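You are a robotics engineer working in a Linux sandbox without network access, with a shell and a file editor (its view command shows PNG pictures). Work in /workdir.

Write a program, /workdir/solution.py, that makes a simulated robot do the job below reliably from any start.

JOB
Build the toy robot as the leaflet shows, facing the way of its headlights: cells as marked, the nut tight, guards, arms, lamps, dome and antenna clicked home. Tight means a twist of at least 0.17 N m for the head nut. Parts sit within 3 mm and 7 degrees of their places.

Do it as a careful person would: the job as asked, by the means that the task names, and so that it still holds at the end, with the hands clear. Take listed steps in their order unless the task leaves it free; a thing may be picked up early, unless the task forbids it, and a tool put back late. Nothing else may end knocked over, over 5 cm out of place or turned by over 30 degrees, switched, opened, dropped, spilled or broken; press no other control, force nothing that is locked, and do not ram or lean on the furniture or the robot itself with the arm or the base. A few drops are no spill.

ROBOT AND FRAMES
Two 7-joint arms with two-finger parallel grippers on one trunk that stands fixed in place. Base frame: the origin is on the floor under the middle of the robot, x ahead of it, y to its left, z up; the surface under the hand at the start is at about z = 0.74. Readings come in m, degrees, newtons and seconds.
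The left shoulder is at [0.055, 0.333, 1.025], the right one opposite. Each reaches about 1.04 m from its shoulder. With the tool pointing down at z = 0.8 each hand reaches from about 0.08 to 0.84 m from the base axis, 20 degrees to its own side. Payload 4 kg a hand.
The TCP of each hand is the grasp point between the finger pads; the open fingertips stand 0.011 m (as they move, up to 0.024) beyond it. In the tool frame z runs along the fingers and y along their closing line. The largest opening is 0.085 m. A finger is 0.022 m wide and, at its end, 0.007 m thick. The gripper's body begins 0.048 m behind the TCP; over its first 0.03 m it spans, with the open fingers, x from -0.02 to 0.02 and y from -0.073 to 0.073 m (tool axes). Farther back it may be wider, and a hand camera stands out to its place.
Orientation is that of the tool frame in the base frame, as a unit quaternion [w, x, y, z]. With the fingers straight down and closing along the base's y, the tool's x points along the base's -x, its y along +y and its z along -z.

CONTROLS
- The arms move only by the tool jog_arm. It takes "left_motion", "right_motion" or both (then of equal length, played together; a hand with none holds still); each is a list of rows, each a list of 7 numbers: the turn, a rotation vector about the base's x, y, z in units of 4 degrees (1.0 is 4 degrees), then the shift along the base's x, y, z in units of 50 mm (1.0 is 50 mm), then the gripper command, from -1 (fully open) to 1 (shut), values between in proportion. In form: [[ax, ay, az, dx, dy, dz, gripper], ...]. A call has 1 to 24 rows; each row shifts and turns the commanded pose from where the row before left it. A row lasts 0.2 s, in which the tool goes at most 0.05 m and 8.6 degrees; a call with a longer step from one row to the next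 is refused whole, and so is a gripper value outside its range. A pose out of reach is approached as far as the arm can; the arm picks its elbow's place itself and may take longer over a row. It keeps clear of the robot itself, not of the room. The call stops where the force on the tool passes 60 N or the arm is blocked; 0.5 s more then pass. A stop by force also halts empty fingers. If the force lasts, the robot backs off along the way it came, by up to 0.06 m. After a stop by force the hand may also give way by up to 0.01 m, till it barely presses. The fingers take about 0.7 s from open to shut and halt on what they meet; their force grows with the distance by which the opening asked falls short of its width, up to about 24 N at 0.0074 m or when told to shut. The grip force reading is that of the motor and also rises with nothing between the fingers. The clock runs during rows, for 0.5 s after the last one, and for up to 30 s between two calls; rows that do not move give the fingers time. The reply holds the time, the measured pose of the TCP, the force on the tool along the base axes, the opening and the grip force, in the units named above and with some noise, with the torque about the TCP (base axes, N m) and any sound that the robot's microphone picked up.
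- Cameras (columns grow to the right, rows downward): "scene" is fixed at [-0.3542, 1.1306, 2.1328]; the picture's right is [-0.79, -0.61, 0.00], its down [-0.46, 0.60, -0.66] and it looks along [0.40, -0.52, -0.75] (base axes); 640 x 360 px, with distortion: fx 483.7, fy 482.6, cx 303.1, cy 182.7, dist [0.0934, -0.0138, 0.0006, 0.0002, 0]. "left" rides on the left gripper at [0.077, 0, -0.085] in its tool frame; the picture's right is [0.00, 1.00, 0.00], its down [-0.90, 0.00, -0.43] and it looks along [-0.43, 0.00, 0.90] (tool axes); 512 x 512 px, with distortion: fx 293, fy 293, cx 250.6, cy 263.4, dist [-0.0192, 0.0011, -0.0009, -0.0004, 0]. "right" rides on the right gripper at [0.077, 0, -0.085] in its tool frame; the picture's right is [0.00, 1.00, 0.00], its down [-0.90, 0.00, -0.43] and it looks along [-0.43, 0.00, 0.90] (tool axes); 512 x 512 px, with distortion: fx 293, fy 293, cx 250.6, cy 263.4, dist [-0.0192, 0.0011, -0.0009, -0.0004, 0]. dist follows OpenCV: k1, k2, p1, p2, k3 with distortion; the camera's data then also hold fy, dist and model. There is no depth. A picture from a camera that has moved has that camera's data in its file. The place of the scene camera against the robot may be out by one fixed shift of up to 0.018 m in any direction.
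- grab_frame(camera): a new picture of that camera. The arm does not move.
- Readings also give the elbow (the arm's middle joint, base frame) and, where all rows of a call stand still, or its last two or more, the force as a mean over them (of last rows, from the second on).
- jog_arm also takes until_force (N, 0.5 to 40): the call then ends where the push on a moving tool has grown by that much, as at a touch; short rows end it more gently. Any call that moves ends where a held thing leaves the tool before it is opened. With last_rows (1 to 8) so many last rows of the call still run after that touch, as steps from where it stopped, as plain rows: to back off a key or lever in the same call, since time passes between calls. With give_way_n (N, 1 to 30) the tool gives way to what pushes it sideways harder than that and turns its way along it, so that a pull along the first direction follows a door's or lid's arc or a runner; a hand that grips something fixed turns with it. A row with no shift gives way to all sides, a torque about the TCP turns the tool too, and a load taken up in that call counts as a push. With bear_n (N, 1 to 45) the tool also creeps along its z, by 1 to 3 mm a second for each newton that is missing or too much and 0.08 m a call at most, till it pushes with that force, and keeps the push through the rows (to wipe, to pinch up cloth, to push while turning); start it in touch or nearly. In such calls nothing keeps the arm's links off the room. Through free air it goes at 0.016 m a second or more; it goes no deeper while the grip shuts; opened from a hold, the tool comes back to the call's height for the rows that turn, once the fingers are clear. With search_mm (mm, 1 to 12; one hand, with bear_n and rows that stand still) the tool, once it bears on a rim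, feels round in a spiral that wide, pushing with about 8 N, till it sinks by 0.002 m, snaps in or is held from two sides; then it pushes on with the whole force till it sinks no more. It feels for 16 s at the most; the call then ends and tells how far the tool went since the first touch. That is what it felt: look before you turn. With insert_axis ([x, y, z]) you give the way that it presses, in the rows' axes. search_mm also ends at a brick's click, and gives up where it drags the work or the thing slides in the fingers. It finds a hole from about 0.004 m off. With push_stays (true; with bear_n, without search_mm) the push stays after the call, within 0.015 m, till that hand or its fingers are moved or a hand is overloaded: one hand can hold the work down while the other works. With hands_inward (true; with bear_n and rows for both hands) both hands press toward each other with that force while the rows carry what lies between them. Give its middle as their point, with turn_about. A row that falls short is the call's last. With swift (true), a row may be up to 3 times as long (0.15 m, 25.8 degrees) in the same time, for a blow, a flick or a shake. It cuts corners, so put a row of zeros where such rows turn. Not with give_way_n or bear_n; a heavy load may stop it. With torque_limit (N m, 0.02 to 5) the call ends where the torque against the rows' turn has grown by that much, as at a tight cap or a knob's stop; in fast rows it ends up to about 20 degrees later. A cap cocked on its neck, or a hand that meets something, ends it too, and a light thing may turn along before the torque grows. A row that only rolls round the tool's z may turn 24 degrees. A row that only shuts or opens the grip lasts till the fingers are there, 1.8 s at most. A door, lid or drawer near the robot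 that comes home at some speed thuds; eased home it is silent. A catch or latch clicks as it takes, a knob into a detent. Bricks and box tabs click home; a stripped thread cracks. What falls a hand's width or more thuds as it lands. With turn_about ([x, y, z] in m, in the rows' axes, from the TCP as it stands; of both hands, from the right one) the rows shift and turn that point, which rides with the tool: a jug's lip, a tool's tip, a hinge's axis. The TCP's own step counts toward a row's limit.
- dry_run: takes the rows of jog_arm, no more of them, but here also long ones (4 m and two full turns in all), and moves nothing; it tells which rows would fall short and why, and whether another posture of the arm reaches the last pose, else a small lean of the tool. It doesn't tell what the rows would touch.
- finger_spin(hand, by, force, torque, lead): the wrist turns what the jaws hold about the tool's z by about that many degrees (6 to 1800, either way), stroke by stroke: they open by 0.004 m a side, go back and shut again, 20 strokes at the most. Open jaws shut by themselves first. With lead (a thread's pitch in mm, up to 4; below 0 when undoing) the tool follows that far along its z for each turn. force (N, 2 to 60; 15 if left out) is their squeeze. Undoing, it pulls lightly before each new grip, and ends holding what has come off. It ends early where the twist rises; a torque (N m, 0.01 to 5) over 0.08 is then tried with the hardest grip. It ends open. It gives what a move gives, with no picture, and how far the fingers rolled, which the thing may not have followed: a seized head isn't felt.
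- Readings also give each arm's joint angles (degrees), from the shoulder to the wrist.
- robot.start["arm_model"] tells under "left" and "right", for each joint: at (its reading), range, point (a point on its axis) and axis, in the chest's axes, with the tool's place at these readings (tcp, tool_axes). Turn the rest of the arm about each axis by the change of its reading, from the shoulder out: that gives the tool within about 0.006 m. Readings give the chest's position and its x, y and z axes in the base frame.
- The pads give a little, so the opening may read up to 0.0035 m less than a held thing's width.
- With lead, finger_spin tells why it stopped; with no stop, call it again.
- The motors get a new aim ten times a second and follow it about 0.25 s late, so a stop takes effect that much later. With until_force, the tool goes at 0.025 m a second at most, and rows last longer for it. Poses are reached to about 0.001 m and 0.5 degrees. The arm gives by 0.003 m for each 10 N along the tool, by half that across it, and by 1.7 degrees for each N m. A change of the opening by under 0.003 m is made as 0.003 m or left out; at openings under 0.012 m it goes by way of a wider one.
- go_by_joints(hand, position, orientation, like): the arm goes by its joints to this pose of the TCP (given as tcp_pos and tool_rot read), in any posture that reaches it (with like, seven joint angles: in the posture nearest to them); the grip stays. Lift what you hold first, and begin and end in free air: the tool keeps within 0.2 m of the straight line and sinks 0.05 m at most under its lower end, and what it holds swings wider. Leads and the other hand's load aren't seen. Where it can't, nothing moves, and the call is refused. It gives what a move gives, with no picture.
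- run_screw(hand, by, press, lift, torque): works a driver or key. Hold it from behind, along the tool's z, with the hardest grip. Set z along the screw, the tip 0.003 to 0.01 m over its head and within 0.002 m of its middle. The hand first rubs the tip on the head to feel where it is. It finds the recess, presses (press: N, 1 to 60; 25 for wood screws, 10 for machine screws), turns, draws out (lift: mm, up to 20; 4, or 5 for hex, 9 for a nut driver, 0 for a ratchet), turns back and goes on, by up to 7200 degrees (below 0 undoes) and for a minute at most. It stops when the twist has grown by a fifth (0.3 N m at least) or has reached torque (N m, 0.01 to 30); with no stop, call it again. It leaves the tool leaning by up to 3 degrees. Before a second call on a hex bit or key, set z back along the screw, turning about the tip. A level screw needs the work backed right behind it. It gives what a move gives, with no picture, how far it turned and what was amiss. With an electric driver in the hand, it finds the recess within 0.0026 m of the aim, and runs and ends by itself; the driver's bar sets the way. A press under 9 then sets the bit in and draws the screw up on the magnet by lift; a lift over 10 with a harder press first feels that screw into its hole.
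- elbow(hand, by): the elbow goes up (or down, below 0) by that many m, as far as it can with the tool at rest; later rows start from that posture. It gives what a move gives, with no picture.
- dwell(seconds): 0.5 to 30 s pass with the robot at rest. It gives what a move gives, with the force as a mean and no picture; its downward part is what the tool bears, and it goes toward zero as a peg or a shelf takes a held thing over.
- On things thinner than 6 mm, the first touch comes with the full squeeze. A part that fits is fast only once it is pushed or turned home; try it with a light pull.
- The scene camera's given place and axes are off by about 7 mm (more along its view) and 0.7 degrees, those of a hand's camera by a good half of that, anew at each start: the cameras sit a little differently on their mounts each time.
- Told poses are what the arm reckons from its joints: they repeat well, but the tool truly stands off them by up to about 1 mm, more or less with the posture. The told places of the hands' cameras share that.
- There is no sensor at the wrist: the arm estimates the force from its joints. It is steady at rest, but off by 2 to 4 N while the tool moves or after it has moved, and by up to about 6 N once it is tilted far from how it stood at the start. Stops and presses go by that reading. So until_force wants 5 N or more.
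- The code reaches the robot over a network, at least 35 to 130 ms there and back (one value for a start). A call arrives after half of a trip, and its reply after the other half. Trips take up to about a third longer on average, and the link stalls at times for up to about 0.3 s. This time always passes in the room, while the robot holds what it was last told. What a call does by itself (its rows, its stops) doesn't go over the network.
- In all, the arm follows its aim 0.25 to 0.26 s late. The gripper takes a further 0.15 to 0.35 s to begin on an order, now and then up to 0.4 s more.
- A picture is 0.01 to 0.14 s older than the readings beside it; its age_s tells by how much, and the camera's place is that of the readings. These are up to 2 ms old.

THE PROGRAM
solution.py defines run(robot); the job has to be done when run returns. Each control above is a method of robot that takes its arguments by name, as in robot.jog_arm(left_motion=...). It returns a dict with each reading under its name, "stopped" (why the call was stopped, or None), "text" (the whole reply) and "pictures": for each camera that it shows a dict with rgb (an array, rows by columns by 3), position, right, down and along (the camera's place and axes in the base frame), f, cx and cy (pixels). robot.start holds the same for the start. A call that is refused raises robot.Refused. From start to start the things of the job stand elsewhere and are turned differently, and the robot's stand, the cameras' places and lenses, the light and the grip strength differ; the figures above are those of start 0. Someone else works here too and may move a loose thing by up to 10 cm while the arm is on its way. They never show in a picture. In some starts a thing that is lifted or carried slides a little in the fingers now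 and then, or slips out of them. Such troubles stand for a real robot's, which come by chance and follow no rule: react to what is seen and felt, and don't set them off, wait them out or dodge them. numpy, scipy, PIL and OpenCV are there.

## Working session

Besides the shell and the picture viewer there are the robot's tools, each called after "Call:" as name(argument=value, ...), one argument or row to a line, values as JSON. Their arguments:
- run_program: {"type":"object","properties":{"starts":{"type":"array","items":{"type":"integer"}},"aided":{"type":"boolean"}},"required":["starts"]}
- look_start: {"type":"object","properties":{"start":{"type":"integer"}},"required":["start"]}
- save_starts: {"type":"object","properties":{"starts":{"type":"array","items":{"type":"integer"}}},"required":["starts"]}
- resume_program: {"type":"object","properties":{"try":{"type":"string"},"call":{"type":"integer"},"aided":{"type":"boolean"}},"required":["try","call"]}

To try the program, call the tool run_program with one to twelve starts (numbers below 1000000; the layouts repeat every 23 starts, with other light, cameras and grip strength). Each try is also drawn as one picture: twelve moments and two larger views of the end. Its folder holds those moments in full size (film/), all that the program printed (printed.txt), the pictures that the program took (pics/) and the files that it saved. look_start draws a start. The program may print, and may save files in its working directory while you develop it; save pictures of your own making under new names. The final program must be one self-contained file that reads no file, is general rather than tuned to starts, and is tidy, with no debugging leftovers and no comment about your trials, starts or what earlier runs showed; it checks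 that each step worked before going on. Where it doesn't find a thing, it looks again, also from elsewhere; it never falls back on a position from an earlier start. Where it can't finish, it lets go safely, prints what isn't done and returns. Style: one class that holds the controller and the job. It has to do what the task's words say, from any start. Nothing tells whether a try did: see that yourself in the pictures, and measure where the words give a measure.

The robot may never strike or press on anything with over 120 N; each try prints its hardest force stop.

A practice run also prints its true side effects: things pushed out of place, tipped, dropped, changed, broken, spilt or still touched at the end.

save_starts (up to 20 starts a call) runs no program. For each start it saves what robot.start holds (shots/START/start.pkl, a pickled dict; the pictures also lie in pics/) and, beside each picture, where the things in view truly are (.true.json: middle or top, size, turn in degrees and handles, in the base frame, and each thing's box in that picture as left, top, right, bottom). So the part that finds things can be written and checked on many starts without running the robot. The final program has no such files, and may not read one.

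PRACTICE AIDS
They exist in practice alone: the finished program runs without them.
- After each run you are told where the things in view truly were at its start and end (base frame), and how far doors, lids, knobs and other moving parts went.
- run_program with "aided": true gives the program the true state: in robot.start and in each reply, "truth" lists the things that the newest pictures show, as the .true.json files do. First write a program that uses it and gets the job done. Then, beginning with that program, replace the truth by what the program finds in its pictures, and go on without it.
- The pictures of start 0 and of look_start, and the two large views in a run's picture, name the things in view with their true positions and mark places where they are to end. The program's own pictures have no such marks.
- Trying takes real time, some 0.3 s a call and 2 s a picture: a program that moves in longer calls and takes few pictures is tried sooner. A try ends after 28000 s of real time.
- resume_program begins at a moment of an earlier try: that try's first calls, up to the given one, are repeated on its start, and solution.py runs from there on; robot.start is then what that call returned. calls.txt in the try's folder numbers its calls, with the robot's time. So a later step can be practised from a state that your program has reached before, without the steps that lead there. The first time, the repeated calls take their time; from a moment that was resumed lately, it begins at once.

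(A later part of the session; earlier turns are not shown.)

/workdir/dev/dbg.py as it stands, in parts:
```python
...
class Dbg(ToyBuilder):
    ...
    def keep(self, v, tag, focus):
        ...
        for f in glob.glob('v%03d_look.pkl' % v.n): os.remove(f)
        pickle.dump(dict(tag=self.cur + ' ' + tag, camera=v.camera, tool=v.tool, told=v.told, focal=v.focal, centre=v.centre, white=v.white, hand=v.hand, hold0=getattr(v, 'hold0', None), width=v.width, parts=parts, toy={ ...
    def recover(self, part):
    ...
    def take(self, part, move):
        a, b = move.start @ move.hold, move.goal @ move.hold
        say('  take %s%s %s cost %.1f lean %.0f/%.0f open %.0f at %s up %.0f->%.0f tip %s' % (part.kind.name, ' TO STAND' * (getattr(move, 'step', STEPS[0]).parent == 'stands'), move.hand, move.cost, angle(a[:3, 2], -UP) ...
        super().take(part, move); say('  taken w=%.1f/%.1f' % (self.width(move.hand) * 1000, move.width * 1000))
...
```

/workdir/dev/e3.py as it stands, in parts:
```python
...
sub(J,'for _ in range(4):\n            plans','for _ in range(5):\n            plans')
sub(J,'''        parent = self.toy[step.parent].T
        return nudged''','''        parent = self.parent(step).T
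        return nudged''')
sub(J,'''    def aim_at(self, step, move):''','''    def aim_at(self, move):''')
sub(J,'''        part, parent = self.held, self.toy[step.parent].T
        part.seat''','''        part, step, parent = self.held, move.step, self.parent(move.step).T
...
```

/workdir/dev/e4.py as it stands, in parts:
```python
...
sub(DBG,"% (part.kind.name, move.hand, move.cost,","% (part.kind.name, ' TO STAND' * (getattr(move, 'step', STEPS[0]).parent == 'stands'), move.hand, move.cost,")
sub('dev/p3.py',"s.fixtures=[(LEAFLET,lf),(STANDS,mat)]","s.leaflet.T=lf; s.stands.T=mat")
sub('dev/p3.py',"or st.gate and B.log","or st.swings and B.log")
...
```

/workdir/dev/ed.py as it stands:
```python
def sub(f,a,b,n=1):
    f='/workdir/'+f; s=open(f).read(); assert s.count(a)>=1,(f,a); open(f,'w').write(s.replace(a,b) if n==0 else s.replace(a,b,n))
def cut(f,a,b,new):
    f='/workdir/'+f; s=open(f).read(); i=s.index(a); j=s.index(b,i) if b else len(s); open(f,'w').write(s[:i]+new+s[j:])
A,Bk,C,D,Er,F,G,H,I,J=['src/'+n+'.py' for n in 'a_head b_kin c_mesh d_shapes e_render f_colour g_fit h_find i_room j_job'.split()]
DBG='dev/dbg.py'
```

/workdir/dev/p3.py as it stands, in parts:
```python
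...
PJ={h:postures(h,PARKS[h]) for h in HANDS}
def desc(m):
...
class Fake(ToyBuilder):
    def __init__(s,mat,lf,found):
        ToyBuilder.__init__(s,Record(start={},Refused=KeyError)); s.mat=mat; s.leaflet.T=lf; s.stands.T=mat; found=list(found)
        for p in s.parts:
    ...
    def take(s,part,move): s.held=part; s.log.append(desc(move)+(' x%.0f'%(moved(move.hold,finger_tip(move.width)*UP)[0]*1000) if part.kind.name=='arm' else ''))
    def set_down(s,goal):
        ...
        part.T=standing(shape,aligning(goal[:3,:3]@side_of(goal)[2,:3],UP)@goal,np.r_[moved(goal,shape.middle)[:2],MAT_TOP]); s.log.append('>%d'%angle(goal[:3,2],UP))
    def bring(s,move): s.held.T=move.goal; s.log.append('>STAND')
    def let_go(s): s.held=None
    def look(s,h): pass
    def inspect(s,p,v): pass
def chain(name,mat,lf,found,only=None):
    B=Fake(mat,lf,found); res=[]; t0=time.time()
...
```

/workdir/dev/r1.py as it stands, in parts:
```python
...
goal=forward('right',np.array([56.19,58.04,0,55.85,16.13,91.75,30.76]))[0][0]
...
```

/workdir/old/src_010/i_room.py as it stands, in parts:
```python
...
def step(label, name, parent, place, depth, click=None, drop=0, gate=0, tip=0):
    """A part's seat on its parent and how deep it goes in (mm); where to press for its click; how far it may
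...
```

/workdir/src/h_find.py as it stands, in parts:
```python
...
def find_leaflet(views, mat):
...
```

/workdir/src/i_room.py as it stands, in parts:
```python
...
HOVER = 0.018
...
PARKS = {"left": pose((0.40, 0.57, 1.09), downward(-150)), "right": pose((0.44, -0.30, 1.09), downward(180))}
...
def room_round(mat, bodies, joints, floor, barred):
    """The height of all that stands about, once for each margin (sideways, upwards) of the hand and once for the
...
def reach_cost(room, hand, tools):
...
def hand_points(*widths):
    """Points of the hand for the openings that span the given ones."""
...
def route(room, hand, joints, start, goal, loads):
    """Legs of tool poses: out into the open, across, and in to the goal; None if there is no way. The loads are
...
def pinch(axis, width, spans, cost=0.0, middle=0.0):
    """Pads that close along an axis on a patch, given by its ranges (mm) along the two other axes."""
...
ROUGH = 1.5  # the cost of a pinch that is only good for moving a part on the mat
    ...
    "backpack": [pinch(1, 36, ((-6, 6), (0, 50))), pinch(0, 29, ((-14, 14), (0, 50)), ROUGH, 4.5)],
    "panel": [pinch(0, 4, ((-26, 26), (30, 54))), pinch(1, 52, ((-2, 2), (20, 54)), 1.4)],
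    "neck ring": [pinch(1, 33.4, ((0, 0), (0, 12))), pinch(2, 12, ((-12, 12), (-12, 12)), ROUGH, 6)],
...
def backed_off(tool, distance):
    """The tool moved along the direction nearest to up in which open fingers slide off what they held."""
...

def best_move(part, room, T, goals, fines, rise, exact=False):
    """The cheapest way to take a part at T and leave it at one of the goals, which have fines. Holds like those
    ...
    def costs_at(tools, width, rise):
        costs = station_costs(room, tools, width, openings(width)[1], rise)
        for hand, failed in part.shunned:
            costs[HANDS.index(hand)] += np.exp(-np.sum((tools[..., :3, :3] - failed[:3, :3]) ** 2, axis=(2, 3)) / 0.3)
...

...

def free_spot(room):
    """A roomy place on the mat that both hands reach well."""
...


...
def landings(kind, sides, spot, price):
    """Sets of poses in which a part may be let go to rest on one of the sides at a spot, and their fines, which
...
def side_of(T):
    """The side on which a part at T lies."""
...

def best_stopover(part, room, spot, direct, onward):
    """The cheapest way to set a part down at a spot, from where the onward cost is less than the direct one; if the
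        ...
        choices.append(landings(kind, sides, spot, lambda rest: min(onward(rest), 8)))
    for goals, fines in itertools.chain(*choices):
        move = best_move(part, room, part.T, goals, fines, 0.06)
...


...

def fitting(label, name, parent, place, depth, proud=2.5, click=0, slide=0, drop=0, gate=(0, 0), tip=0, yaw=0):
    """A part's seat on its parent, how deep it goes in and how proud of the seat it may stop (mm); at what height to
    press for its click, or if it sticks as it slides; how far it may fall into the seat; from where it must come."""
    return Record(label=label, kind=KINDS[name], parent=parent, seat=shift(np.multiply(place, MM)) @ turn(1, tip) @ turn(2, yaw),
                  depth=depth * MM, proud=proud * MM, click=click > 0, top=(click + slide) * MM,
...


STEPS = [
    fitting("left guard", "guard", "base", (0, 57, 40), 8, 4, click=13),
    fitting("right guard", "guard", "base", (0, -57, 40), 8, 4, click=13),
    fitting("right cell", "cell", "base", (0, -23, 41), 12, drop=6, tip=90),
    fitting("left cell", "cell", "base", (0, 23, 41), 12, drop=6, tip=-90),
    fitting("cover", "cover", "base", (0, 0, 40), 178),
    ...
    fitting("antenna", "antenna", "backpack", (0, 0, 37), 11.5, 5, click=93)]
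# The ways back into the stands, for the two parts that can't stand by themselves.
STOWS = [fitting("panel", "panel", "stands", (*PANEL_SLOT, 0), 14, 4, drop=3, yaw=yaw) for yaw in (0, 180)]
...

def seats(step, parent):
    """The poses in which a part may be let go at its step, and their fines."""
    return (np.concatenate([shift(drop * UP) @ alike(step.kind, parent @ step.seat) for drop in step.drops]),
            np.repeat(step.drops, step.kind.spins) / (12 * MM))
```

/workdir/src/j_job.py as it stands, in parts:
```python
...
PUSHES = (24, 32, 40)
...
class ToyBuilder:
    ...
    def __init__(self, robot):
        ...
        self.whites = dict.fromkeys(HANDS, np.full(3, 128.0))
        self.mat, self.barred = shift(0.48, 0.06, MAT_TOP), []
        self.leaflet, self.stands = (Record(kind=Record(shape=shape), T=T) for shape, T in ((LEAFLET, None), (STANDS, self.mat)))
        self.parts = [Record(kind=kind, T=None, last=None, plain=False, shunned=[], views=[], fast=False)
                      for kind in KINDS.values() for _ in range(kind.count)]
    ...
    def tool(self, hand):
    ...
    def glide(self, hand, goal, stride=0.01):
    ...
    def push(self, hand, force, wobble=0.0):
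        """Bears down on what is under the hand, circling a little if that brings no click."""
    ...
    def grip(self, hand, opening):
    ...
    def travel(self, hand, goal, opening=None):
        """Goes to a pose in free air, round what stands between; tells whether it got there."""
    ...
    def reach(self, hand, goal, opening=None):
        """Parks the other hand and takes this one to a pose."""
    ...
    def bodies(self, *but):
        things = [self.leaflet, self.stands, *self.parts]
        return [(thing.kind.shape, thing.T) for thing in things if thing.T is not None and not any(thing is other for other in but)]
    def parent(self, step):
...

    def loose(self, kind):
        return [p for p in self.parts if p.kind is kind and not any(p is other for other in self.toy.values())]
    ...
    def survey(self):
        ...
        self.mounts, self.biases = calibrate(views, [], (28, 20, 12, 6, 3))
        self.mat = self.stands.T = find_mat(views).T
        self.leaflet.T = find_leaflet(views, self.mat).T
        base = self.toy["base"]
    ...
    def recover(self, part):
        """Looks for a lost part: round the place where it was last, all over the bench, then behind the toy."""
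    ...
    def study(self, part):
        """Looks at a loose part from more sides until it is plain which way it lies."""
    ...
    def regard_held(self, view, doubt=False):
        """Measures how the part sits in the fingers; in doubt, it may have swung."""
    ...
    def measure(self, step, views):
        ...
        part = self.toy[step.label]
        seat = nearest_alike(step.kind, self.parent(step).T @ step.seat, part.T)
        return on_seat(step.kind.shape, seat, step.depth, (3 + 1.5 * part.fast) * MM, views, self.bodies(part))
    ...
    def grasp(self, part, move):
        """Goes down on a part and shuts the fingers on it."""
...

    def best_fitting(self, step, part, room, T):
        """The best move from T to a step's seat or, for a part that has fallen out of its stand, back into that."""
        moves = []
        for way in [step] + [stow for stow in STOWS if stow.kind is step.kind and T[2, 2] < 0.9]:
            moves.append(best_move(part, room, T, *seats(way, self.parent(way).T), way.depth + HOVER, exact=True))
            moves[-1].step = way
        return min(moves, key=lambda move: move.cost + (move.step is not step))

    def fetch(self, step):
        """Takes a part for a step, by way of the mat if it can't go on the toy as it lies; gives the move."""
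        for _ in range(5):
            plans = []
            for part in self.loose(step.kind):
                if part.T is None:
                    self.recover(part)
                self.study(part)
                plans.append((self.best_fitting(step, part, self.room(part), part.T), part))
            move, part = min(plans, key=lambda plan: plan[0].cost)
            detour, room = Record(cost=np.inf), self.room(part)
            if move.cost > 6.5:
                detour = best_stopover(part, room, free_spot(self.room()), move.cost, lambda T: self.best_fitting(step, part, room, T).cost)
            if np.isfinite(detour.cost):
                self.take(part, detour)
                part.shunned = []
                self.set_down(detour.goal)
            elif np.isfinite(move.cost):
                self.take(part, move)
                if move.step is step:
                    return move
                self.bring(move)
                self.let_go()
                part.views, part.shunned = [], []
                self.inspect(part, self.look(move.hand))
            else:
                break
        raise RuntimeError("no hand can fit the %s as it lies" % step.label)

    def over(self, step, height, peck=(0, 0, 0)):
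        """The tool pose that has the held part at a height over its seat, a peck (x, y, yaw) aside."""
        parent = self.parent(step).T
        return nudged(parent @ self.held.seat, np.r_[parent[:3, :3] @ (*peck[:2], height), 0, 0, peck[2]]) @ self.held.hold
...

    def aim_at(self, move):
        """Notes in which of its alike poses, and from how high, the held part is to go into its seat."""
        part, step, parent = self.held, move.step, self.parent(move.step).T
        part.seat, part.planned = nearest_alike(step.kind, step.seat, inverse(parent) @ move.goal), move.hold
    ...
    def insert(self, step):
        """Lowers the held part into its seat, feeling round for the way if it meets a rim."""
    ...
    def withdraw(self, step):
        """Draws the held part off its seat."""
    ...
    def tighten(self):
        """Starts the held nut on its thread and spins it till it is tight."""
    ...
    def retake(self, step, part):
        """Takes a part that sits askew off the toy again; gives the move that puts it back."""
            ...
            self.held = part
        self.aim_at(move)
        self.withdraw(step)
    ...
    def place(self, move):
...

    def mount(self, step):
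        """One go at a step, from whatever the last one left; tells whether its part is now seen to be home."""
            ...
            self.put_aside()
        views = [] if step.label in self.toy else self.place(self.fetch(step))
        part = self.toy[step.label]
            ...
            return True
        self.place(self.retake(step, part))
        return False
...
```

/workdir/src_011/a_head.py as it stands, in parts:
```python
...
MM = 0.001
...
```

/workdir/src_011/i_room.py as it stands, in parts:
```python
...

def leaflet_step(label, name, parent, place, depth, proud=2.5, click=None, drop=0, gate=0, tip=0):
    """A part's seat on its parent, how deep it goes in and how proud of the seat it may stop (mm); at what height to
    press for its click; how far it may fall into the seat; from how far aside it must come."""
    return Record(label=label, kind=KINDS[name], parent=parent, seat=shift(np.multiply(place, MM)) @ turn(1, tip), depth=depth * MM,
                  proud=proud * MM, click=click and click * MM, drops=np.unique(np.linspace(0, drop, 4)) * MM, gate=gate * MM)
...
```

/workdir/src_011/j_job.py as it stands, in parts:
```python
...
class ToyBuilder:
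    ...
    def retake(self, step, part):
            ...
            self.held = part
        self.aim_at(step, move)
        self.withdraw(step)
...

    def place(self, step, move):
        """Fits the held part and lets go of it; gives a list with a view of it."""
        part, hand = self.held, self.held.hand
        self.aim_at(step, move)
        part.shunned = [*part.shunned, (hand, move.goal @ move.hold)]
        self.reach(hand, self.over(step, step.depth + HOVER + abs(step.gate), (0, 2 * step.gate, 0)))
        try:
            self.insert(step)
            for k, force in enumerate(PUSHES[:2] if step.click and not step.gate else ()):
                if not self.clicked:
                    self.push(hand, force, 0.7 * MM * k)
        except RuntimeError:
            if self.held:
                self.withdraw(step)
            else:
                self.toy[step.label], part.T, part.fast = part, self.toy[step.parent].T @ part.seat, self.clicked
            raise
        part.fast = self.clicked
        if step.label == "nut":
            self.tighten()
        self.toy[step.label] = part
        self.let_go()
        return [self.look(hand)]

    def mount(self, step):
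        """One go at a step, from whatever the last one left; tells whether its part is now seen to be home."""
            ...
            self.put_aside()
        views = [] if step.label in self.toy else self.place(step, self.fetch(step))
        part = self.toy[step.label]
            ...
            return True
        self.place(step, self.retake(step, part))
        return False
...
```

```bash
cd /workdir/dev; cat > e6.py <<'E'
from ed import *
cut(I,'# The ways back into the stands','\n\ndef seats','')
sub(I,', tip=0, yaw=0):',', tip=0):')
sub(I,' @ turn(1, tip) @ turn(2, yaw),',' @ turn(1, tip),')
sub(I,'pinch(1, 52, ((-2, 2), (20, 54)), 1.4)]','pinch(1, 52, ((-2, 2), (4, 28)), ROUGH)]')
sub(I,'def best_move(part, room, T, goals, fines, rise, exact=False):','def best_move(part, room, T, goals, fines, rise, exact=False, hands=HANDS):')
sub(I,'''        for hand, failed in part.shunned:''','''        costs[[hand not in hands for hand in HANDS]] = np.inf
        for hand, failed in part.shunned:''')
sub(I,'''def free_spot(''','''def meetings(taker):
    """The poses in which the panel is held out to a hand, which can't get at its faces while it lies flat."""
    return shift(0.45, 0.05, 1.04) @ turn(2, 90 * SIDE[taker]) @ turn(1, 45) @ turn(2, np.array([0, 180]))


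def free_spot(''')
sub(J,'''        self.mat, self.barred = shift(0.48, 0.06, MAT_TOP), []
        self.leaflet, self.stands = (Record(kind=Record(shape=shape), T=T) for shape, T in ((LEAFLET, None), (STANDS, self.mat)))
''','''        self.mat, self.leaflet, self.barred = shift(0.48, 0.06, MAT_TOP), [], []
''')
cut(J,'        things = [self.leaflet','    def loose','''        parts = [part for part in self.parts if part.T is not None and not any(part is other for other in but)]
        return self.leaflet + [(STANDS, self.mat)] + [(part.kind.shape, part.T) for part in parts]

''')
sub(J,'self.mat = self.stands.T =','self.mat =',0)
sub(J,'self.leaflet.T = find_leaflet(views, self.mat).T','self.leaflet = [(LEAFLET, find_leaflet(views, self.mat).T)]')
sub(J,'self.parent(step)','self.toy[step.parent]',0)
cut(J,'    def best_fitting','    def over(','''    def best_fitting(self, step, part, room, T):
        """The best move from T to a step's seat; a panel that lies flat goes to the other hand, for an onward move."""
        direct = lambda T, hands: best_move(part, room, T, *seats(step, self.toy[step.parent].T), step.depth + HOVER, True, hands)
        if step.label != "panel" or T[2, 2] > 0.9:
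            return direct(T, HANDS)
        moves = [best_move(part, room, T, meetings(taker), np.zeros(2), 0, hands=[OTHER[taker]]) for taker in HANDS]
        for move, taker in zip(moves, HANDS):
            if np.isfinite(move.cost):
                move.onward = direct(move.goal, [taker])
                move.cost = (move.cost + move.onward.cost) / 2
        return min(moves, key=lambda move: move.cost)

    def hand_over(self, move):
        """Passes the held part to the other hand; gives that hand's move."""
        part, giver, onward = self.held, move.hand, move.onward
        self.reach(giver, move.goal @ part.hold)
        self.regard_held(self.look(giver))
        if not self.travel(onward.hand, backed_off(part.T @ onward.hold, 0.14), 0.025):
            raise RuntimeError("the hands found no way to meet")
        self.grasp(part, onward)
        self.grip(giver, move.opening)
        self.glide(giver, self.tool(giver) @ shift(-0.12 * UP))
        return onward

    def fetch(self, step):
        """Takes a part for a step, by way of the mat if it can't go on the toy as it lies; gives the move."""
        for _ in range(4):
            plans = []
            for part in self.loose(step.kind):
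                if part.T is None:
                    self.recover(part)
                self.study(part)
                plans.append((self.best_fitting(step, part, self.room(part), part.T), part))
            move, part = min(plans, key=lambda plan: plan[0].cost)
            detour, room = Record(cost=np.inf), self.room(part)
            if move.cost > 6.5:
                detour = best_stopover(part, room, free_spot(self.room()), move.cost, lambda T: self.best_fitting(step, part, room, T).cost)
            if np.isfinite(detour.cost):
                self.take(part, detour)
                part.shunned = []
                self.set_down(detour.goal)
            elif np.isfinite(move.cost):
                self.take(part, move)
                return self.hand_over(move) if hasattr(move, "onward") else move
            else:
                break
        raise RuntimeError("no hand can fit the %s as it lies" % step.label)

''')
sub(J,'def aim_at(self, move):','def aim_at(self, step, move):')
sub(J,'part, step, parent = self.held, move.step, self.parent(move.step).T','part, parent = self.held, self.toy[step.parent].T')
sub(J,'self.aim_at(move)','self.aim_at(step, move)',0)
cut(J,'    def bring','    def mount','''    def place(self, step, move):
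        """Fits the held part and lets go of it; gives a list with a view of it."""
        part, hand = self.held, self.held.hand
        self.aim_at(step, move)
        part.shunned = [*part.shunned, (hand, move.goal @ move.hold)]
        self.reach(hand, self.over(step, step.depth + HOVER + np.linalg.norm(step.gate), 2 * step.gate))
        try:
            self.insert(step)
            for k, force in enumerate(PUSHES[:2] if step.click and not step.swings else ()):
                if not self.clicked:
                    self.push(hand, force, 0.7 * MM * k)
        except RuntimeError:
            if self.held:
                self.withdraw(step)
            else:
                self.toy[step.label], part.T, part.fast = part, self.toy[step.parent].T @ part.seat, self.clicked and step.click
            raise
        part.fast = self.clicked and step.click
        if step.label == "nut":
            self.tighten()
        self.toy[step.label] = part
        self.let_go()
        return [self.look(hand)]

''')
sub(J,'self.place(self.fetch(step))','self.place(step, self.fetch(step))')
sub(J,'self.place(self.retake(step, part))','self.place(step, self.retake(step, part))')
sub(DBG,"fixtures=[self.leaflet.T, self.stands.T]","fixtures=[self.leaflet[0][1], self.mat] if self.leaflet else []")
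sub(DBG,"self.parent(step)","self.toy[step.parent]")
sub(DBG,"' TO STAND' * (getattr(move, 'step', STEPS[0]).parent == 'stands')","' TO HAND' * hasattr(move, 'onward')")
sub('dev/p3.py',"s.leaflet.T=lf; s.stands.T=mat","s.leaflet=[(LEAFLET,lf)]")
cut('dev/p3.py',"    def bring","def chain","""    def hand_over(s,move):
        o=move.onward; s.log.append('>HAND '+desc(o)); g=move.hand; jg=postures(g,move.goal@move.hold); goal=backed_off(move.goal@o.hold,.14)
        room=room_round(s.mat,s.bodies(s.held),{g:jg,o.hand:PJ[o.hand]},MAT_TOP+.06,[]); L=[hand_points(.085)]*3
        legs=route(room,o.hand,PJ[o.hand][0],PARKS[o.hand],goal,L); s.log.append('route %s'%(legs and len(legs)))
        room=room_round(s.mat,s.bodies(s.held),{g:jg,o.hand:postures(o.hand,move.goal@o.hold)},MAT_TOP+.06,[]); a=move.goal@move.hold@shift(-.12*UP)
        legs=route(room,g,postures(g,a)[0],a,PARKS[g],L); s.log.append('back %s'%(legs and len(legs)))
        return o
""")
E
python e6.py; sed -n 1,91p ../src/b_kin.py | grep -n "def skeleton" -A12; (timeout 550 ./py p4.py 6 2 9 12 panel > o1.txt 2>&1 &  timeout 550 ./py p4.py 14 3 7 20 panel > o2.txt 2>&1; wait); cat o1.txt o2.txt
```

```text
55:def skeleton(hand, joints):
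56-    """Points of the arm for rows of joint angles: five of its links (the third is the elbow), the wrist, and the hand."""
57-    tool, elbow, wrist = forward(hand, joints)
58-    links = [shoulder(hand) + k * (elbow - shoulder(hand)) for k in (0.5, 0.75, 1)] + [elbow + k * (wrist - elbow) / 3 for k in (1, 2, 3)]
59-    return np.concatenate([np.stack(links, 1), moved(tool, [(0, 0, -0.2), (0, 0, -0.1), (0, 0, 0), MOUNT[:3, 3]])], axis=1)
60-
61-
62-def swivel(hand, joints):
63-    """How far the elbow has swung from its highest place, in degrees."""
64-    _, elbow, wrist = forward(hand, joints)
65-    along, upper = unit(wrist[0] - shoulder(hand)), elbow[0] - shoulder(hand)
66-    across = unit(np.cross(UP, along))
67-    return np.degrees(np.arctan2(upper @ across, upper @ np.cross(along, across)))
6 panel [4] 5.0r 18/26 w52 >HAND 4.5l 47/17 w4 route None back 3 [3] 4.7l 8/36 w52 >HAND 4.5r 47/18 w4 route None back 3
2 panel [4] 3.9r 0/45 w52 >HAND 4.3l 47/18 w4 route 3 back 3 [3] 3.9r 0/45 w52 >HAND 4.3l 47/18 w4 route 3 back 3
9 panel [4] 4.2l 0/45 w52 >HAND 4.6r 47/18 w4 route 3 back 3 [3] 4.0r 0/45 w52 >HAND 4.5l 47/17 w4 route 3 back 3
12 panel [4] 5.0l 8/53 w52 >HAND 4.3r 47/17 w4 route 3 back 3 [3] 3.9r 0/45 w52 >HAND 4.3l 47/17 w4 route 3 back 3
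14 panel [4] 4.0r 0/45 w52 >HAND 4.3l 47/17 w4 route 3 back 3 [3] 4.1r 0/45 w52 >HAND 4.7l 47/18 w4 route 3 back 3
3 panel [4] 4.0l 0/45 w52 >HAND 4.3r 47/17 w4 route 3 back 3 [3] 3.9l 0/45 w52 >HAND 4.3r 47/17 w4 route 3 back 3
7 panel [4] 4.0l 0/45 w52 >HAND 4.5r 47/18 w4 route None back 3 [3] 4.0r 0/45 w52 >HAND 4.4l 50/26 w4 route 3 back 3
20 panel [4] 3.9r 0/45 w52 >HAND 4.3l 47/18 w4 route 3 back 3 [3] 8.4l 8/8 w52 >90 3.9r 0/45 w52 >HAND 4.3l 47/18 w4 route 3 back 3 30s
```

```bash
cd /workdir/dev; grep -n "^SIDE" ../src/b_kin.py; sed -i 's/part.T @ onward.hold, 0.14)/part.T @ onward.hold, 0.19)/' ../src/j_job.py; sed -i 's/o.hold,.14)/o.hold,.19)/' p3.py; (timeout 570 ./py p4.py 6 2 > o1.txt 2>&1 &  timeout 570 ./py p4.py 7 14 > o2.txt 2>&1; wait); cat o1.txt o2.txt
```

```text
4:SIDE = {"left": 1.0, "right": -1.0}
6 guard [1] 5.9l 35/72 w13 >29 2.0r 8/8 w23 65s [5] 14.0r 19/52 w26 >108 6.9r 36/72 w13 >29 2.0l 8/8 w23 83s
6 cell [0] FAILS [5] 5.4l 45/44 w26 >90 2.0l 0/30 w50
6 cover [1] 4.1r 54/35 w66 >0 1.9r 44/45 w66 [3] 5.4l 8/60 w34 >29 2.1r 35/36 w66 38s [5] 4.1l 36/53 w66 >90 2.2l 45/45 w66
6 torso [3] 5.2l 0/60 w68 >29 1.7r 8/9 w46 42s [5] FAILS 95s
6 backpack [1] 8.8l 17/89 w29 >17 1.8l 8/9 w36 44s [3] 4.6l 8/8 w36 >90 3.4l 53/35 w36 69s [4] 3.7r 45/44 w36 >0 1.3l 0/0 w36
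6 panel [4] 4.6r 8/53 w52 >HAND 4.5l 47/17 w4 route 3 back 3 [3] 4.1r 0/45 w52 >HAND 4.5l 47/17 w4 route None back 3
6 head [3] 4.4l 8/60 w44 >29 0.2l 0/0 w46 50s [5] 3.1r 63/26 w46 >90 1.5r 0/90 w46 14s
6 nut [1] 4.2r 36/53 w25 >0 1.5l 0/0 w25 [5] 11.1l 63/27 w25 >90 3.3r 26/45 w25 >17 1.3l 0/0 w25
6 arm [2] 7.9r 23/50 w17 x35 >17 1.8l 17/18 w17 x40 11s [3] 4.1l 53/36 w17 x39 >0 1.6l 17/18 w17 x40 [5] 8.1r 22/50 w17 x41 >108 3.9r 17/90 w17 x33
7 guard [1] 7.2l 0/59 w13 >29 2.0r 8/9 w23 77s [5] FAILS 53s
7 cell [0] FAILS [5] 5.6l 36/53 w26 >90 2.0r 0/30 w50
7 cover [3] 9.8l 0/72 w34 >17 2.6l 45/44 w66 23s [5] 3.9l 36/53 w66 >90 2.1l 45/44 w66
7 torso [3] 7.4l 53/75 w68 >17 1.7l 8/8 w46 31s [5] FAILS 102s
7 backpack [1] 6.4r 27/62 w29 >0 1.3l 0/0 w36 [4] 7.2r 27/62 w36 >0 1.3l 0/0 w36
7 panel [4] 4.0l 0/45 w52 >HAND 4.5r 47/18 w4 route 3 back 3 [3] 4.0l 0/45 w52 >HAND 4.5r 47/18 w4 route 3 back 3
7 head [3] 3.6l 0/60 w44 >29 0.2l 0/0 w46 58s [5] 3.3l 26/63 w46 >90 1.5l 8/80 w46 15s
7 nut [1] 7.7r 38/54 w25 >0 1.3l 0/0 w25 [5] 10.9r 62/27 w25 >90 4.0l 36/53 w25 >0 1.3l 0/0 w25
7 arm [2] 10.3l 24/50 w17 x27 >17 3.6r 8/9 w18 x66 11s [5] 6.9r 22/50 w17 x27 >108 3.0l 8/89 w17 x39
7 claw [1] 6.7r 12/60 w12 >29 2.6l 0/0 w18 12s [3] 6.1l 35/54 w18 >0 2.6l 0/0 w18 [4] 7.3l 27/62 w32 >0 2.6l 0/0 w18
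7 dome [5] 3.7l 45/45 w42 >90 2.2l 8/81 w42
7 antenna [1] 2.5r 1/90 w14
```

```bash
cd /workdir/dev; cat > e7.py <<'E'
from ed import *
cut(I,'def best_stopover','    for goals, fines in itertools.chain','''def best_stopover(part, room, spot, upright, direct, onward):
    """The cheapest way to set a part down on its upright side at a spot, from where the onward cost is less than the
    direct one; if it can't be stood so, it is brought a step nearer to that."""
    kind, side = part.kind, side_of(part.T)
    choices = [landings(kind, [upright], spot, lambda rest: cost if (cost := onward(rest)) < direct - 1.5 else np.inf)]
    if side is not upright and np.isinf(direct):
        sides = SIDES[1:2] if kind.spins == ROUND else SIDES[1:5] if side is SIDES[5] else [side] + SIDES[1:5]
        choices.append(landings(kind, sides, spot, lambda rest: min(onward(rest), 8)))
''')
sub(J,'''                detour = best_stopover(part, room, free_spot(self.room()), move.cost, lambda T: self.best_fitting(step, part, room, T).cost)
''','''                onward = lambda T: self.best_fitting(step, part, room, T).cost
                detour = best_stopover(part, room, free_spot(self.room()), side_of(step.seat), move.cost, onward)
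''')
sub('dev/p3.py',"s.log.append('route %s'%(legs and len(legs)))","s.log.append('route %s'%(len(legs) if legs else (reach_cost(room,o.hand,goal),postures(o.hand,goal),cdist(skeleton(o.hand,np.nan_to_num(postures(o.hand,goal)))[0],room.arms[g]).min())))")
E
python e7.py; (timeout 570 ./py p4.py 6 cell panel > o1.txt 2>&1 &  timeout 570 ./py p4.py 7 9 12 2 3 cell panel > o2.txt 2>&1; wait); cat o1.txt o2.txt
```

```text
6 cell [0] 5.7r 44/45 w26 >90 2.0l 0/30 w50 [5] 5.5l 45/44 w26 >90 2.1l 14/30 w50
Traceback (most recent call last):
  File "/workdir/dev/p4.py", line 25, in <module>
    for s in [int(a) for a in sys.argv[1:] if a.isdigit()]: trial(s,only)
                                                            ~~~~~^^^^^^^^
  File "/workdir/dev/p4.py", line 17, in trial
    try: B.fetch(st)
         ~~~~~~~^^^^
  File "SRC", line 2061, in fetch
    return self.hand_over(move) if hasattr(move, "onward") else move
           ~~~~~~~~~~~~~~^^^^^^
  File "/workdir/dev/p3.py", line 21, in hand_over
    legs=route(room,o.hand,PJ[o.hand][0],PARKS[o.hand],goal,L); s.log.append('route %s'%(len(legs) if legs else (reach_cost(room,o.hand,goal),postures(o.hand,goal),cdist(skeleton(o.hand,np.nan_to_num(postures(o.hand,goal)))[0],room.arms[g]).min())))
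                                                                             ~~~~~~~~~~^^~~~~~~~~~~~~~~~~~~~~~~~~~~~~~~~~~~~~~~~~~~~~~~~~~~~~~~~~~~~~~~~~~~~~~~~~~~~~~~~~~~~~~~~~~~~~~~~~~~~~~~~~~~~~~~~~~~~~~~~~~~~~~~~~~~~~~~~~~~~~~~~~~~~~~~~~~~~~~~~
TypeError: not all arguments converted during string formatting
7 cell [0] 5.4l 62/27 w26 >90 2.0r 0/30 w50 [5] 5.3l 62/27 w26 >90 2.0r 0/30 w50
7 panel [4] 4.0l 0/45 w52 >HAND 4.5r 47/18 w4 route 3 back 3 [3] 4.0r 0/45 w52 >HAND 4.4l 50/26 w4 route 3 back 3
9 cell [0] 5.3l 54/35 w26 >90 2.0l 0/30 w50 [5] 5.4r 63/26 w26 >90 2.0l 0/30 w50
9 panel [4] 4.0r 0/45 w52 >HAND 4.5l 47/18 w4 route 3 back 3 [3] 4.0r 0/45 w52 >HAND 4.5l 47/17 w4 route 3 back 3
12 cell [0] 5.1r 53/36 w26 >90 1.9l 0/30 w50 [5] 5.1r 62/27 w26 >90 1.9l 0/30 w50
Traceback (most recent call last):
  File "/workdir/dev/p4.py", line 25, in <module>
    for s in [int(a) for a in sys.argv[1:] if a.isdigit()]: trial(s,only)
                                                            ~~~~~^^^^^^^^
  File "/workdir/dev/p4.py", line 17, in trial
    try: B.fetch(st)
         ~~~~~~~^^^^
  File "SRC", line 2061, in fetch
    return self.hand_over(move) if hasattr(move, "onward") else move
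           ~~~~~~~~~~~~~~^^^^^^
  File "/workdir/dev/p3.py", line 21, in hand_over
    legs=route(room,o.hand,PJ[o.hand][0],PARKS[o.hand],goal,L); s.log.append('route %s'%(len(legs) if legs else (reach_cost(room,o.hand,goal),postures(o.hand,goal),cdist(skeleton(o.hand,np.nan_to_num(postures(o.hand,goal)))[0],room.arms[g]).min())))
                                                                             ~~~~~~~~~~^^~~~~~~~~~~~~~~~~~~~~~~~~~~~~~~~~~~~~~~~~~~~~~~~~~~~~~~~~~~~~~~~~~~~~~~~~~~~~~~~~~~~~~~~~~~~~~~~~~~~~~~~~~~~~~~~~~~~~~~~~~~~~~~~~~~~~~~~~~~~~~~~~~~~~~~~~~~~~~~~
TypeError: not all arguments converted during string formatting
```

```bash
cd /workdir/dev; sed -i "s/'route %s'%(len(legs) if legs else (\(.*\)min())))$/'route '+str(len(legs) if legs else (\1min())))/" p3.py; (timeout 570 ./py p4.py 6 panel > o1.txt 2>&1 &  timeout 570 ./py p4.py 12 2 3 panel > o2.txt 2>&1; wait); cat o1.txt o2.txt; cat ../src/b_kin.py | sed -n 1,54p
```

```text
6 panel [4] 5.0r 18/26 w52 >HAND 4.5l 47/17 w4 route 3 back 3 [3] 4.7l 8/36 w52 >HAND 4.5r 47/18 w4 route 3 back 3
12 panel [4] 5.0l 8/53 w52 >HAND 4.3r 47/17 w4 route 3 back 3 [3] 3.9r 0/45 w52 >HAND 4.3l 47/17 w4 route (array([inf]), array([[-11.8233,  32.4206,   0.    ,  48.7088, -44.9206, 122.5943,   2.3204]]), np.float64(0.23935287886827405)) back 3
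2 panel [4] 3.9r 0/45 w52 >HAND 4.3l 47/18 w4 route 3 back 3 [3] 3.9r 0/45 w52 >HAND 4.3l 47/18 w4 route (array([inf]), array([[-11.8233,  32.4206,   0.    ,  48.7088, -44.9206, 122.5943,   2.3204]]), np.float64(0.23935287886827405)) back 3
3 panel [4] 4.0l 0/45 w52 >HAND 4.3r 47/17 w4 route 3 back 3 [3] 3.9l 0/45 w52 >HAND 4.3r 47/17 w4 route 3 back 3

# ---------------------------------------------------------------- the arms' kinematics

SIDE = {"left": 1.0, "right": -1.0}
JOINT_LOW = np.array([-175.0, -126.0, -175.0, 2.0, -175.0, -117.0, -175.0])
JOINT_HIGH = np.array([175.0, 126.0, 175.0, 145.0, 175.0, 117.0, 175.0])
UPPER_ARM, FOREARM, WRIST_TO_TCP = 0.4208, 0.3143, 0.3095
MOUNT = pose([0.0769, 0, -0.0847], Rotation.from_euler("zy", [90, -25.5], degrees=True).as_matrix())


def shoulder(hand):
    return np.array([0.06, 0.33 * SIDE[hand], 1.025])


def joint_signs(hand):
    s = SIDE[hand]
    return np.array([-s, 1, s, 1, s, 1, s])


def forward(hand, joints):
    """Tool poses, elbows and wrists for rows of joint angles."""
    s = SIDE[hand]
    a = np.atleast_2d(joints) * joint_signs(hand)
    T = shift(shoulder(hand)) @ turn(2, a[:, 0]) @ turn(1, a[:, 1]) @ shift(0, 0.0117 * s, 0) @ turn(2, a[:, 2])
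    T = T @ shift(0, 0, UPPER_ARM) @ turn(1, a[:, 3])
    elbow = T[:, :3, 3]
    T = T @ shift(0, -0.0129 * s, FOREARM) @ turn(2, a[:, 4]) @ turn(1, a[:, 5])
    return T @ shift(0, 0, WRIST_TO_TCP) @ turn(2, a[:, 6] + 180), elbow, T[:, :3, 3]


def postures(hand, tools):
    """The joint angles that reach the poses with the elbow up; NaN where there are none."""
    tools = np.reshape(tools, (-1, 4, 4))
    wrist = tools[:, :3, 3] - WRIST_TO_TCP * tools[:, :3, 2]
    aim = wrist - shoulder(hand)
    for _ in range(3):
        reach = np.linalg.norm(aim, axis=1, keepdims=True)
        along = aim / reach
        cosine = (UPPER_ARM ** 2 + reach ** 2 - FOREARM ** 2) / (2 * UPPER_ARM * reach)
        near = np.clip(cosine, -0.9999, 0.9999)
        upper = near * along + np.sqrt(1 - near ** 2) * np.cross(along, unit(np.cross(UP, along)))
        a = np.zeros((len(tools), 7))
        a[:, 0] = np.degrees(np.arctan2(along[:, 1], along[:, 0]))
        a[:, 1] = np.degrees(np.arctan2(np.sum(upper[:, :2] * unit(along[:, :2]), axis=1), upper[:, 2]))
        a[:, 3] = angle(upper, aim - UPPER_ARM * upper)
        aim = aim + wrist - forward(hand, a * joint_signs(hand))[2]
    R = np.swapaxes(turn(2, a[:, 0]) @ turn(1, a[:, 1] + a[:, 3]), 1, 2) @ tools
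    a[:, 4] = np.degrees(np.arctan2(R[:, 1, 2], R[:, 0, 2]))
    a[:, 5] = np.degrees(np.arccos(np.clip(R[:, 2, 2], -1, 1)))
    a[:, 6] = np.degrees(np.arctan2(-R[:, 2, 1], R[:, 2, 0]))
    a[np.abs(cosine[:, 0]) > 0.9999] = np.nan
    return a * joint_signs(hand)
```

```bash
cd /workdir/dev; sed -i 's/return shift(0.45, 0.05, 1.04) @ turn(2, 90/return shift(0.52, 0.03, 1.04) @ turn(1, -25) @ turn(2, 90/' ../src/i_room.py; sed -i 's/part.T @ onward.hold, 0.19)/part.T @ onward.hold, 0.18)/' ../src/j_job.py; sed -i 's/o.hold,.19)/o.hold,.18)/' p3.py;  (timeout 570 ./py p4.py 6 7 9 14 16 panel > o1.txt 2>&1 &  timeout 570 ./py p4.py 12 2 3 20 panel > o2.txt 2>&1; wait); cat o1.txt o2.txt
```

```text
6 panel [4] 5.0r 18/36 w52 >HAND 4.4l 42/18 w4 route 3 back 3 [3] 4.7l 8/42 w52 >HAND 4.3r 39/36 w4 route (array([inf]), array([[nan, nan, nan, nan, nan, nan, nan]]), np.float64(0.5385713995169562)) back 3
7 panel [4] 3.9r 0/50 w52 >HAND 4.2l 40/26 w4 route (array([inf]), array([[ -5.0565,  38.6243,   0.    ,  30.1772, -43.8993, 117.5464,   6.7299]]), np.float64(0.20146673052501274)) back 3 [3] 4.1r 0/50 w52 >HAND 4.6l 42/18 w4 route 3 back 3
9 panel [4] 4.1l 0/50 w52 >HAND 4.3r 39/36 w4 route (array([inf]), array([[nan, nan, nan, nan, nan, nan, nan]]), np.float64(0.602812481464641)) back 3 [3] 4.0r 0/50 w52 >HAND 4.4l 39/36 w4 route (array([inf]), array([[nan, nan, nan, nan, nan, nan, nan]]), np.float64(0.5684728123082768)) back 3
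14 panel [4] 4.0r 0/50 w52 >HAND 4.2l 40/26 w4 route (array([inf]), array([[ -4.9614,  38.4396,   0.    ,  30.7504, -43.7591, 117.2046,   6.9607]]), np.float64(0.24027592823451974)) back 3 [3] 4.1r 0/50 w52 >HAND 4.6l 42/18 w4 route 3 back 3
16 panel [4] 4.4r 0/50 w52 >HAND 4.8l 61/17 w4 route 3 back 3 [3] 4.4r 0/50 w52 >HAND 4.2l 42/17 w4 route 3 back 3
12 panel [4] 5.0l 8/57 w52 >HAND 4.2r 42/17 w4 route 3 back 3 [3] 3.9r 0/50 w52 >HAND 4.2l 42/17 w4 route 3 back 3
2 panel [4] 3.9l 0/50 w52 >HAND 4.3r 39/36 w4 route (array([inf]), array([[nan, nan, nan, nan, nan, nan, nan]]), np.float64(0.602812481464641)) back 3 [3] 3.9r 0/50 w52 >HAND 4.2l 42/18 w4 route 3 back 3
3 panel [4] 4.0l 0/50 w52 >HAND 4.2r 42/17 w4 route 3 back 3 [3] 4.2l 0/50 w52 >HAND 4.8r 61/17 w4 route 3 back 3
20 panel [4] 4.2r 0/50 w52 >HAND 4.8l 61/18 w4 route 3 back 3 [3] 8.4l 8/8 w52 >90 3.9r 0/50 w52 >HAND 4.2l 40/27 w4 route (array([inf]), array([[ -5.0565,  38.6243,   0.    ,  30.1772, -43.8993, 117.5464,   6.7299]]), np.float64(0.2333020990057004)) back 3 27s
```

```bash
cd /workdir/dev; cat > e8.py <<'E'
from ed import *
sub(I,'shift(0.52, 0.03, 1.04) @ turn(1, -25)','shift(0.5, 0.03, 1.02) @ turn(1, -25)')
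sub(J,'if not self.travel(onward.hand, backed_off(part.T @ onward.hold, 0.18), 0.025):','if not any(self.travel(onward.hand, part.T @ onward.hold @ shift(-back * UP), 0.025) for back in (0.13, 0.16, 0.19)):')
sub('dev/p3.py','goal=backed_off(move.goal@o.hold,.18)','goal=move.goal@o.hold@shift(-.13*UP)')
sub('dev/p3.py',"legs=route(room,o.hand,PJ[o.hand][0],PARKS[o.hand],goal,L);","legs=route(room,o.hand,PJ[o.hand][0],PARKS[o.hand],goal,L) or route(room,o.hand,PJ[o.hand][0],PARKS[o.hand],goal@shift(-.03*UP),L) or route(room,o.hand,PJ[o.hand][0],PARKS[o.hand],goal@shift(-.06*UP),L);")
E
python e8.py;  (timeout 570 ./py p4.py 6 7 9 14 16 panel > o1.txt 2>&1 &  timeout 570 ./py p4.py 12 2 3 20 panel > o2.txt 2>&1; wait); cat o1.txt o2.txt
```

```text
6 panel [4] 5.0r 18/36 w52 >HAND 4.3l 39/36 w4 route (array([inf]), array([[  0.1528,  39.7708,   0.    ,  38.5821, -39.5913, 115.9944,  10.3481]]), np.float64(0.1415948586095917)) back 3 [3] 4.6l 8/42 w52 >HAND 4.3r 39/36 w4 route (array([inf]), array([[  6.087 ,  40.507 ,  -0.    ,  37.1965, -40.563 , 112.751 ,   5.0134]]), np.float64(0.15471696736651702)) back 3
7 panel [4] 3.9r 0/50 w52 >HAND 4.2l 40/26 w4 route 3 back 3 [3] 4.1r 0/50 w52 >HAND 4.6l 42/18 w4 route 3 back 3
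9 panel [4] 4.0l 0/50 w52 >HAND 4.3r 39/36 w4 route 3 back 3 [3] 3.9r 0/50 w52 >HAND 4.3l 39/36 w4 route (array([inf]), array([[  0.1528,  39.7708,   0.    ,  38.5821, -39.5913, 115.9944,  10.3481]]), np.float64(0.18574203671256853)) back 3
14 panel [4] 4.0r 0/50 w52 >HAND 4.2l 40/26 w4 route 3 back 3 [3] 4.1r 0/50 w52 >HAND 4.6l 42/18 w4 route 3 back 3
16 panel [4] 4.4r 0/50 w52 >HAND 4.8l 42/18 w4 route 3 back 3 [3] 4.4r 0/50 w52 >HAND 4.2l 42/17 w4 route 3 back 3
12 panel [4] 5.0l 8/57 w52 >HAND 4.2r 42/17 w4 route 3 back 3 [3] 3.9r 0/50 w52 >HAND 4.2l 42/17 w4 route 3 back 3
2 panel [4] 3.9l 0/50 w52 >HAND 4.3r 39/36 w4 route 3 back 3 [3] 3.9r 0/50 w52 >HAND 4.2l 42/18 w4 route 3 back 3
3 panel [4] 4.0l 0/50 w52 >HAND 4.2r 42/17 w4 route 3 back 3 [3] 4.4l 0/50 w52 >HAND 5.2r 61/17 w4 route 3 back 3
20 panel [4] 4.4r 0/50 w52 >HAND 5.2l 55/9 w4 route 3 back 3 [3] 4.6l 0/50 w52 >HAND 5.6r 41/44 w4 route (array([inf]), array([[nan, nan, nan, nan, nan, nan, nan]]), np.float64(0.5941924154746425)) back 3
```

```bash
cd /workdir/dev; cat > e9.py <<'E'
from ed import *
sub(J,'''                move.cost = (move.cost''','''                move.goal = move.goal @ aligning(move.onward.hold[:3, 2], -UP)
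                move.cost = (move.cost''')
E
python e9.py;  (timeout 570 ./py p4.py 6 7 9 14 16 panel > o1.txt 2>&1 &  timeout 570 ./py p4.py 12 2 3 20 panel > o2.txt 2>&1; wait); cat o1.txt o2.txt
```

```text
6 panel [4] 5.0r 18/46 w52 >HAND 4.3l 39/36 w4 route 3 back 3 [3] 4.6l 8/47 w52 >HAND 4.3r 39/36 w4 route 3 back 3
7 panel [4] 3.9r 0/50 w52 >HAND 4.2l 40/26 w4 route 3 back 3 [3] 4.1r 0/50 w52 >HAND 4.6l 42/18 w4 route 3 back 3
9 panel [4] 4.0l 0/50 w52 >HAND 4.3r 39/36 w4 route 3 back 3 [3] 3.9r 0/50 w52 >HAND 4.3l 39/36 w4 route 3 back 3
14 panel [4] 4.0r 0/50 w52 >HAND 4.2l 40/26 w4 route 3 back 3 [3] 4.1r 0/50 w52 >HAND 4.6l 42/18 w4 route 3 back 3
16 panel [4] 4.4r 0/50 w52 >HAND 4.8l 42/18 w4 route 3 back 3 [3] 4.4r 0/50 w52 >HAND 4.2l 42/17 w4 route 3 back 3
12 panel [4] 5.0l 8/56 w52 >HAND 4.2r 42/17 w4 route 3 back 3 [3] 3.9r 0/50 w52 >HAND 4.2l 42/17 w4 route 3 back 3
Traceback (most recent call last):
  File "/workdir/dev/p4.py", line 25, in <module>
    for s in [int(a) for a in sys.argv[1:] if a.isdigit()]: trial(s,only)
                                                            ~~~~~^^^^^^^^
  File "/workdir/dev/p4.py", line 17, in trial
    try: B.fetch(st)
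         ~~~~~~~^^^^
  File "SRC", line 2050, in fetch
    plans.append((self.best_fitting(step, part, self.room(part), part.T), part))
                  ~~~~~~~~~~~~~~~~~^^^^^^^^^^^^^^^^^^^^^^^^^^^^^^^^^^^^^
  File "SRC", line 2026, in best_fitting
    move.goal = move.goal @ aligning(move.onward.hold[:3, 2], -UP)
                                     ^^^^^^^^^^^^^^^^
AttributeError: 'types.SimpleNamespace' object has no attribute 'hold'
```

```bash
cd /workdir/dev; cat > e10.py <<'E'
from ed import *
sub(J,'''                move.goal = move.goal @ aligning(move.onward.hold[:3, 2], -UP)
''','')
sub(J,'''        self.reach(giver, move.goal @ part.hold)
        self.regard_held''','''        self.reach(giver, move.goal @ aligning(onward.hold[:3, 2], -UP) @ part.hold)
        self.regard_held''')
sub('dev/p3.py',"o=move.onward; ","o=move.onward; move.goal=move.goal@aligning(o.hold[:3,2],-UP); ")
E
python e10.py;  timeout 570 ./py p4.py 2 3 20 panel > o2.txt 2>&1 & grep -m3 -B3 -A2 "TRAVEL FAILED" ../runs/011_start69/log.txt | cut -c1-400; ls ../runs/011_start69/state* | tail -3; cat r1.py | head -30; wait; cat o2.txt
```

```text
  v93 CHECK head True fast=False [-0.2 0.1 0.1 | 0.1 0.0 0.1] m=0.76 share 0.98 ev 8368
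== nut  #697 t=1071 cpu=95
  take nut right cost 1.5 lean 1/0 open 36 at [0.23 0.3  0.74] up 1->0 tip [0. 0. 9.]
    TRAVEL FAILED right [0.22 0.3  0.83] [-214.8 603.7 -260.8 | 0.0 -1.7 -151.0] [10.5  9.2  7.6 88.4 -1.2 82.5 -2.7] [[ 75.58  59.62  -0.    48.87   0.56  72.67 133.52]]
  !! SETBACK RuntimeError('the right hand found no way') ['fetch', 'take', 'take', 'reach']
== nut  #700 t=1077 cpu=96
  take nut right cost 1.5 lean 1/0 open 36 at [0.23 0.3  0.74] up 1->0 tip [0. 0. 9.]
    TRAVEL FAILED right [0.22 0.3  0.83] [-214.8 603.7 -260.8 | -1.3 0.2 29.0] [10.5  9.2  7.6 88.4 -1.2 82.5 -2.7] [[ 75.58  59.62  -0.    48.87   0.56  72.67 -46.48]]
  !! SETBACK RuntimeError('the right hand found no way') ['fetch', 'take', 'take', 'reach']
== nut  #700 t=1077 cpu=96
  take nut right cost 1.6 lean 1/0 open 36 at [0.23 0.3  0.74] up 1->0 tip [0. 0. 9.]
    TRAVEL FAILED right [0.22 0.3  0.83] [-214.8 602.8 -260.7 | -1.3 0.7 74.0] [10.5  9.2  7.6 88.4 -1.2 82.5 -2.7] [[75.55 59.48 -0.   49.19  0.56 72.5  -1.46]]
  !! SETBACK RuntimeError('the right hand found no way') ['fetch', 'take', 'take', 'reach']
== nut  #700 t=1077 cpu=96
../runs/011_start69/state_0663.pkl
../runs/011_start69/state_0697.pkl
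../runs/011_start69/state_0700.pkl
from S import *
import pickle,sys
def case(run,v,hand,joints,goal,other,held=None):
    d=pickle.load(open(f'/workdir/runs/{run}/{v}.pkl','rb'))
    mat=d['fixtures'][1]
    bodies=[(LEAFLET,d['fixtures'][0]),(STANDS,mat)]+[(SHAPES[n],T) for n,T,f in d['parts'] if not (held and f)]
    maps=relief(mat,bodies)
    joints=np.array(joints,float)
    start=forward(hand,joints)[0][0]
    print('start',start[:3,3],start[:3,2])
    points=np.concatenate([p for p,_ in hand_probes(0.03,0.08)[2:]])
    lifts = np.array([0, 20, 40, 70, 100, 140, 190, 250, 320]) * MM
    for nm,end in (('up',start),('down',goal)):
        print(nm,[(int(l*1000),bool(unobstructed(maps,points,[shift(l*UP)@end])[0]),round(float(reach_cost(hand,shift(l*UP)@end)[0]),1),bool(clear_of(other,np.array([shift(l*UP)@end]))[0])) for l in lifts])
    return maps,start,points
maps,start,points=case('009_start9','v016_check','right',[40.1, 63.5, 12.9, 39.4, -24.5, 89.7, -49.6],PARKS['right'],PARKS['left'])
j=np.array([40.1, 63.5, 12.9, 39.4, -24.5, 89.7, -49.6])
print(route(maps,'right',j,start,PARKS['right'],points,PARKS['left']) is not None, swivel('right',j))
goal=forward('right',np.array([56.19,58.04,0,55.85,16.13,91.75,30.76]))[0][0]
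j=np.array([74.0, 50.6, -0.1, 75.6, -1.6, 38.9, 4.3])
maps,start,points=case('009_start12','v017_inspect','right',j,goal,PARKS['left'],1)
print(route(maps,'right',j,start,goal,points,PARKS['left']) is not None)
import time;t=time.time();p=route(maps,'right',j,start,goal,points,PARKS['left']);print(time.time()-t,len(points),np.array(p)[::3,:3,3])
2 panel [4] 3.9l 0/50 w52 >HAND 4.3r 39/36 w4 route 3 back 3 [3] 3.9r 0/50 w52 >HAND 4.2l 42/18 w4 route 3 back 3
3 panel [4] 4.0l 0/50 w52 >HAND 4.2r 42/17 w4 route 3 back 3 [3] 4.4l 0/50 w52 >HAND 5.2r 61/17 w4 route 3 back 3
20 panel [4] 4.4r 0/50 w52 >HAND 5.2l 55/9 w4 route 3 back 3 [3] 4.6l 0/50 w52 >HAND 5.6r 41/44 w4 route 3 back 3
```

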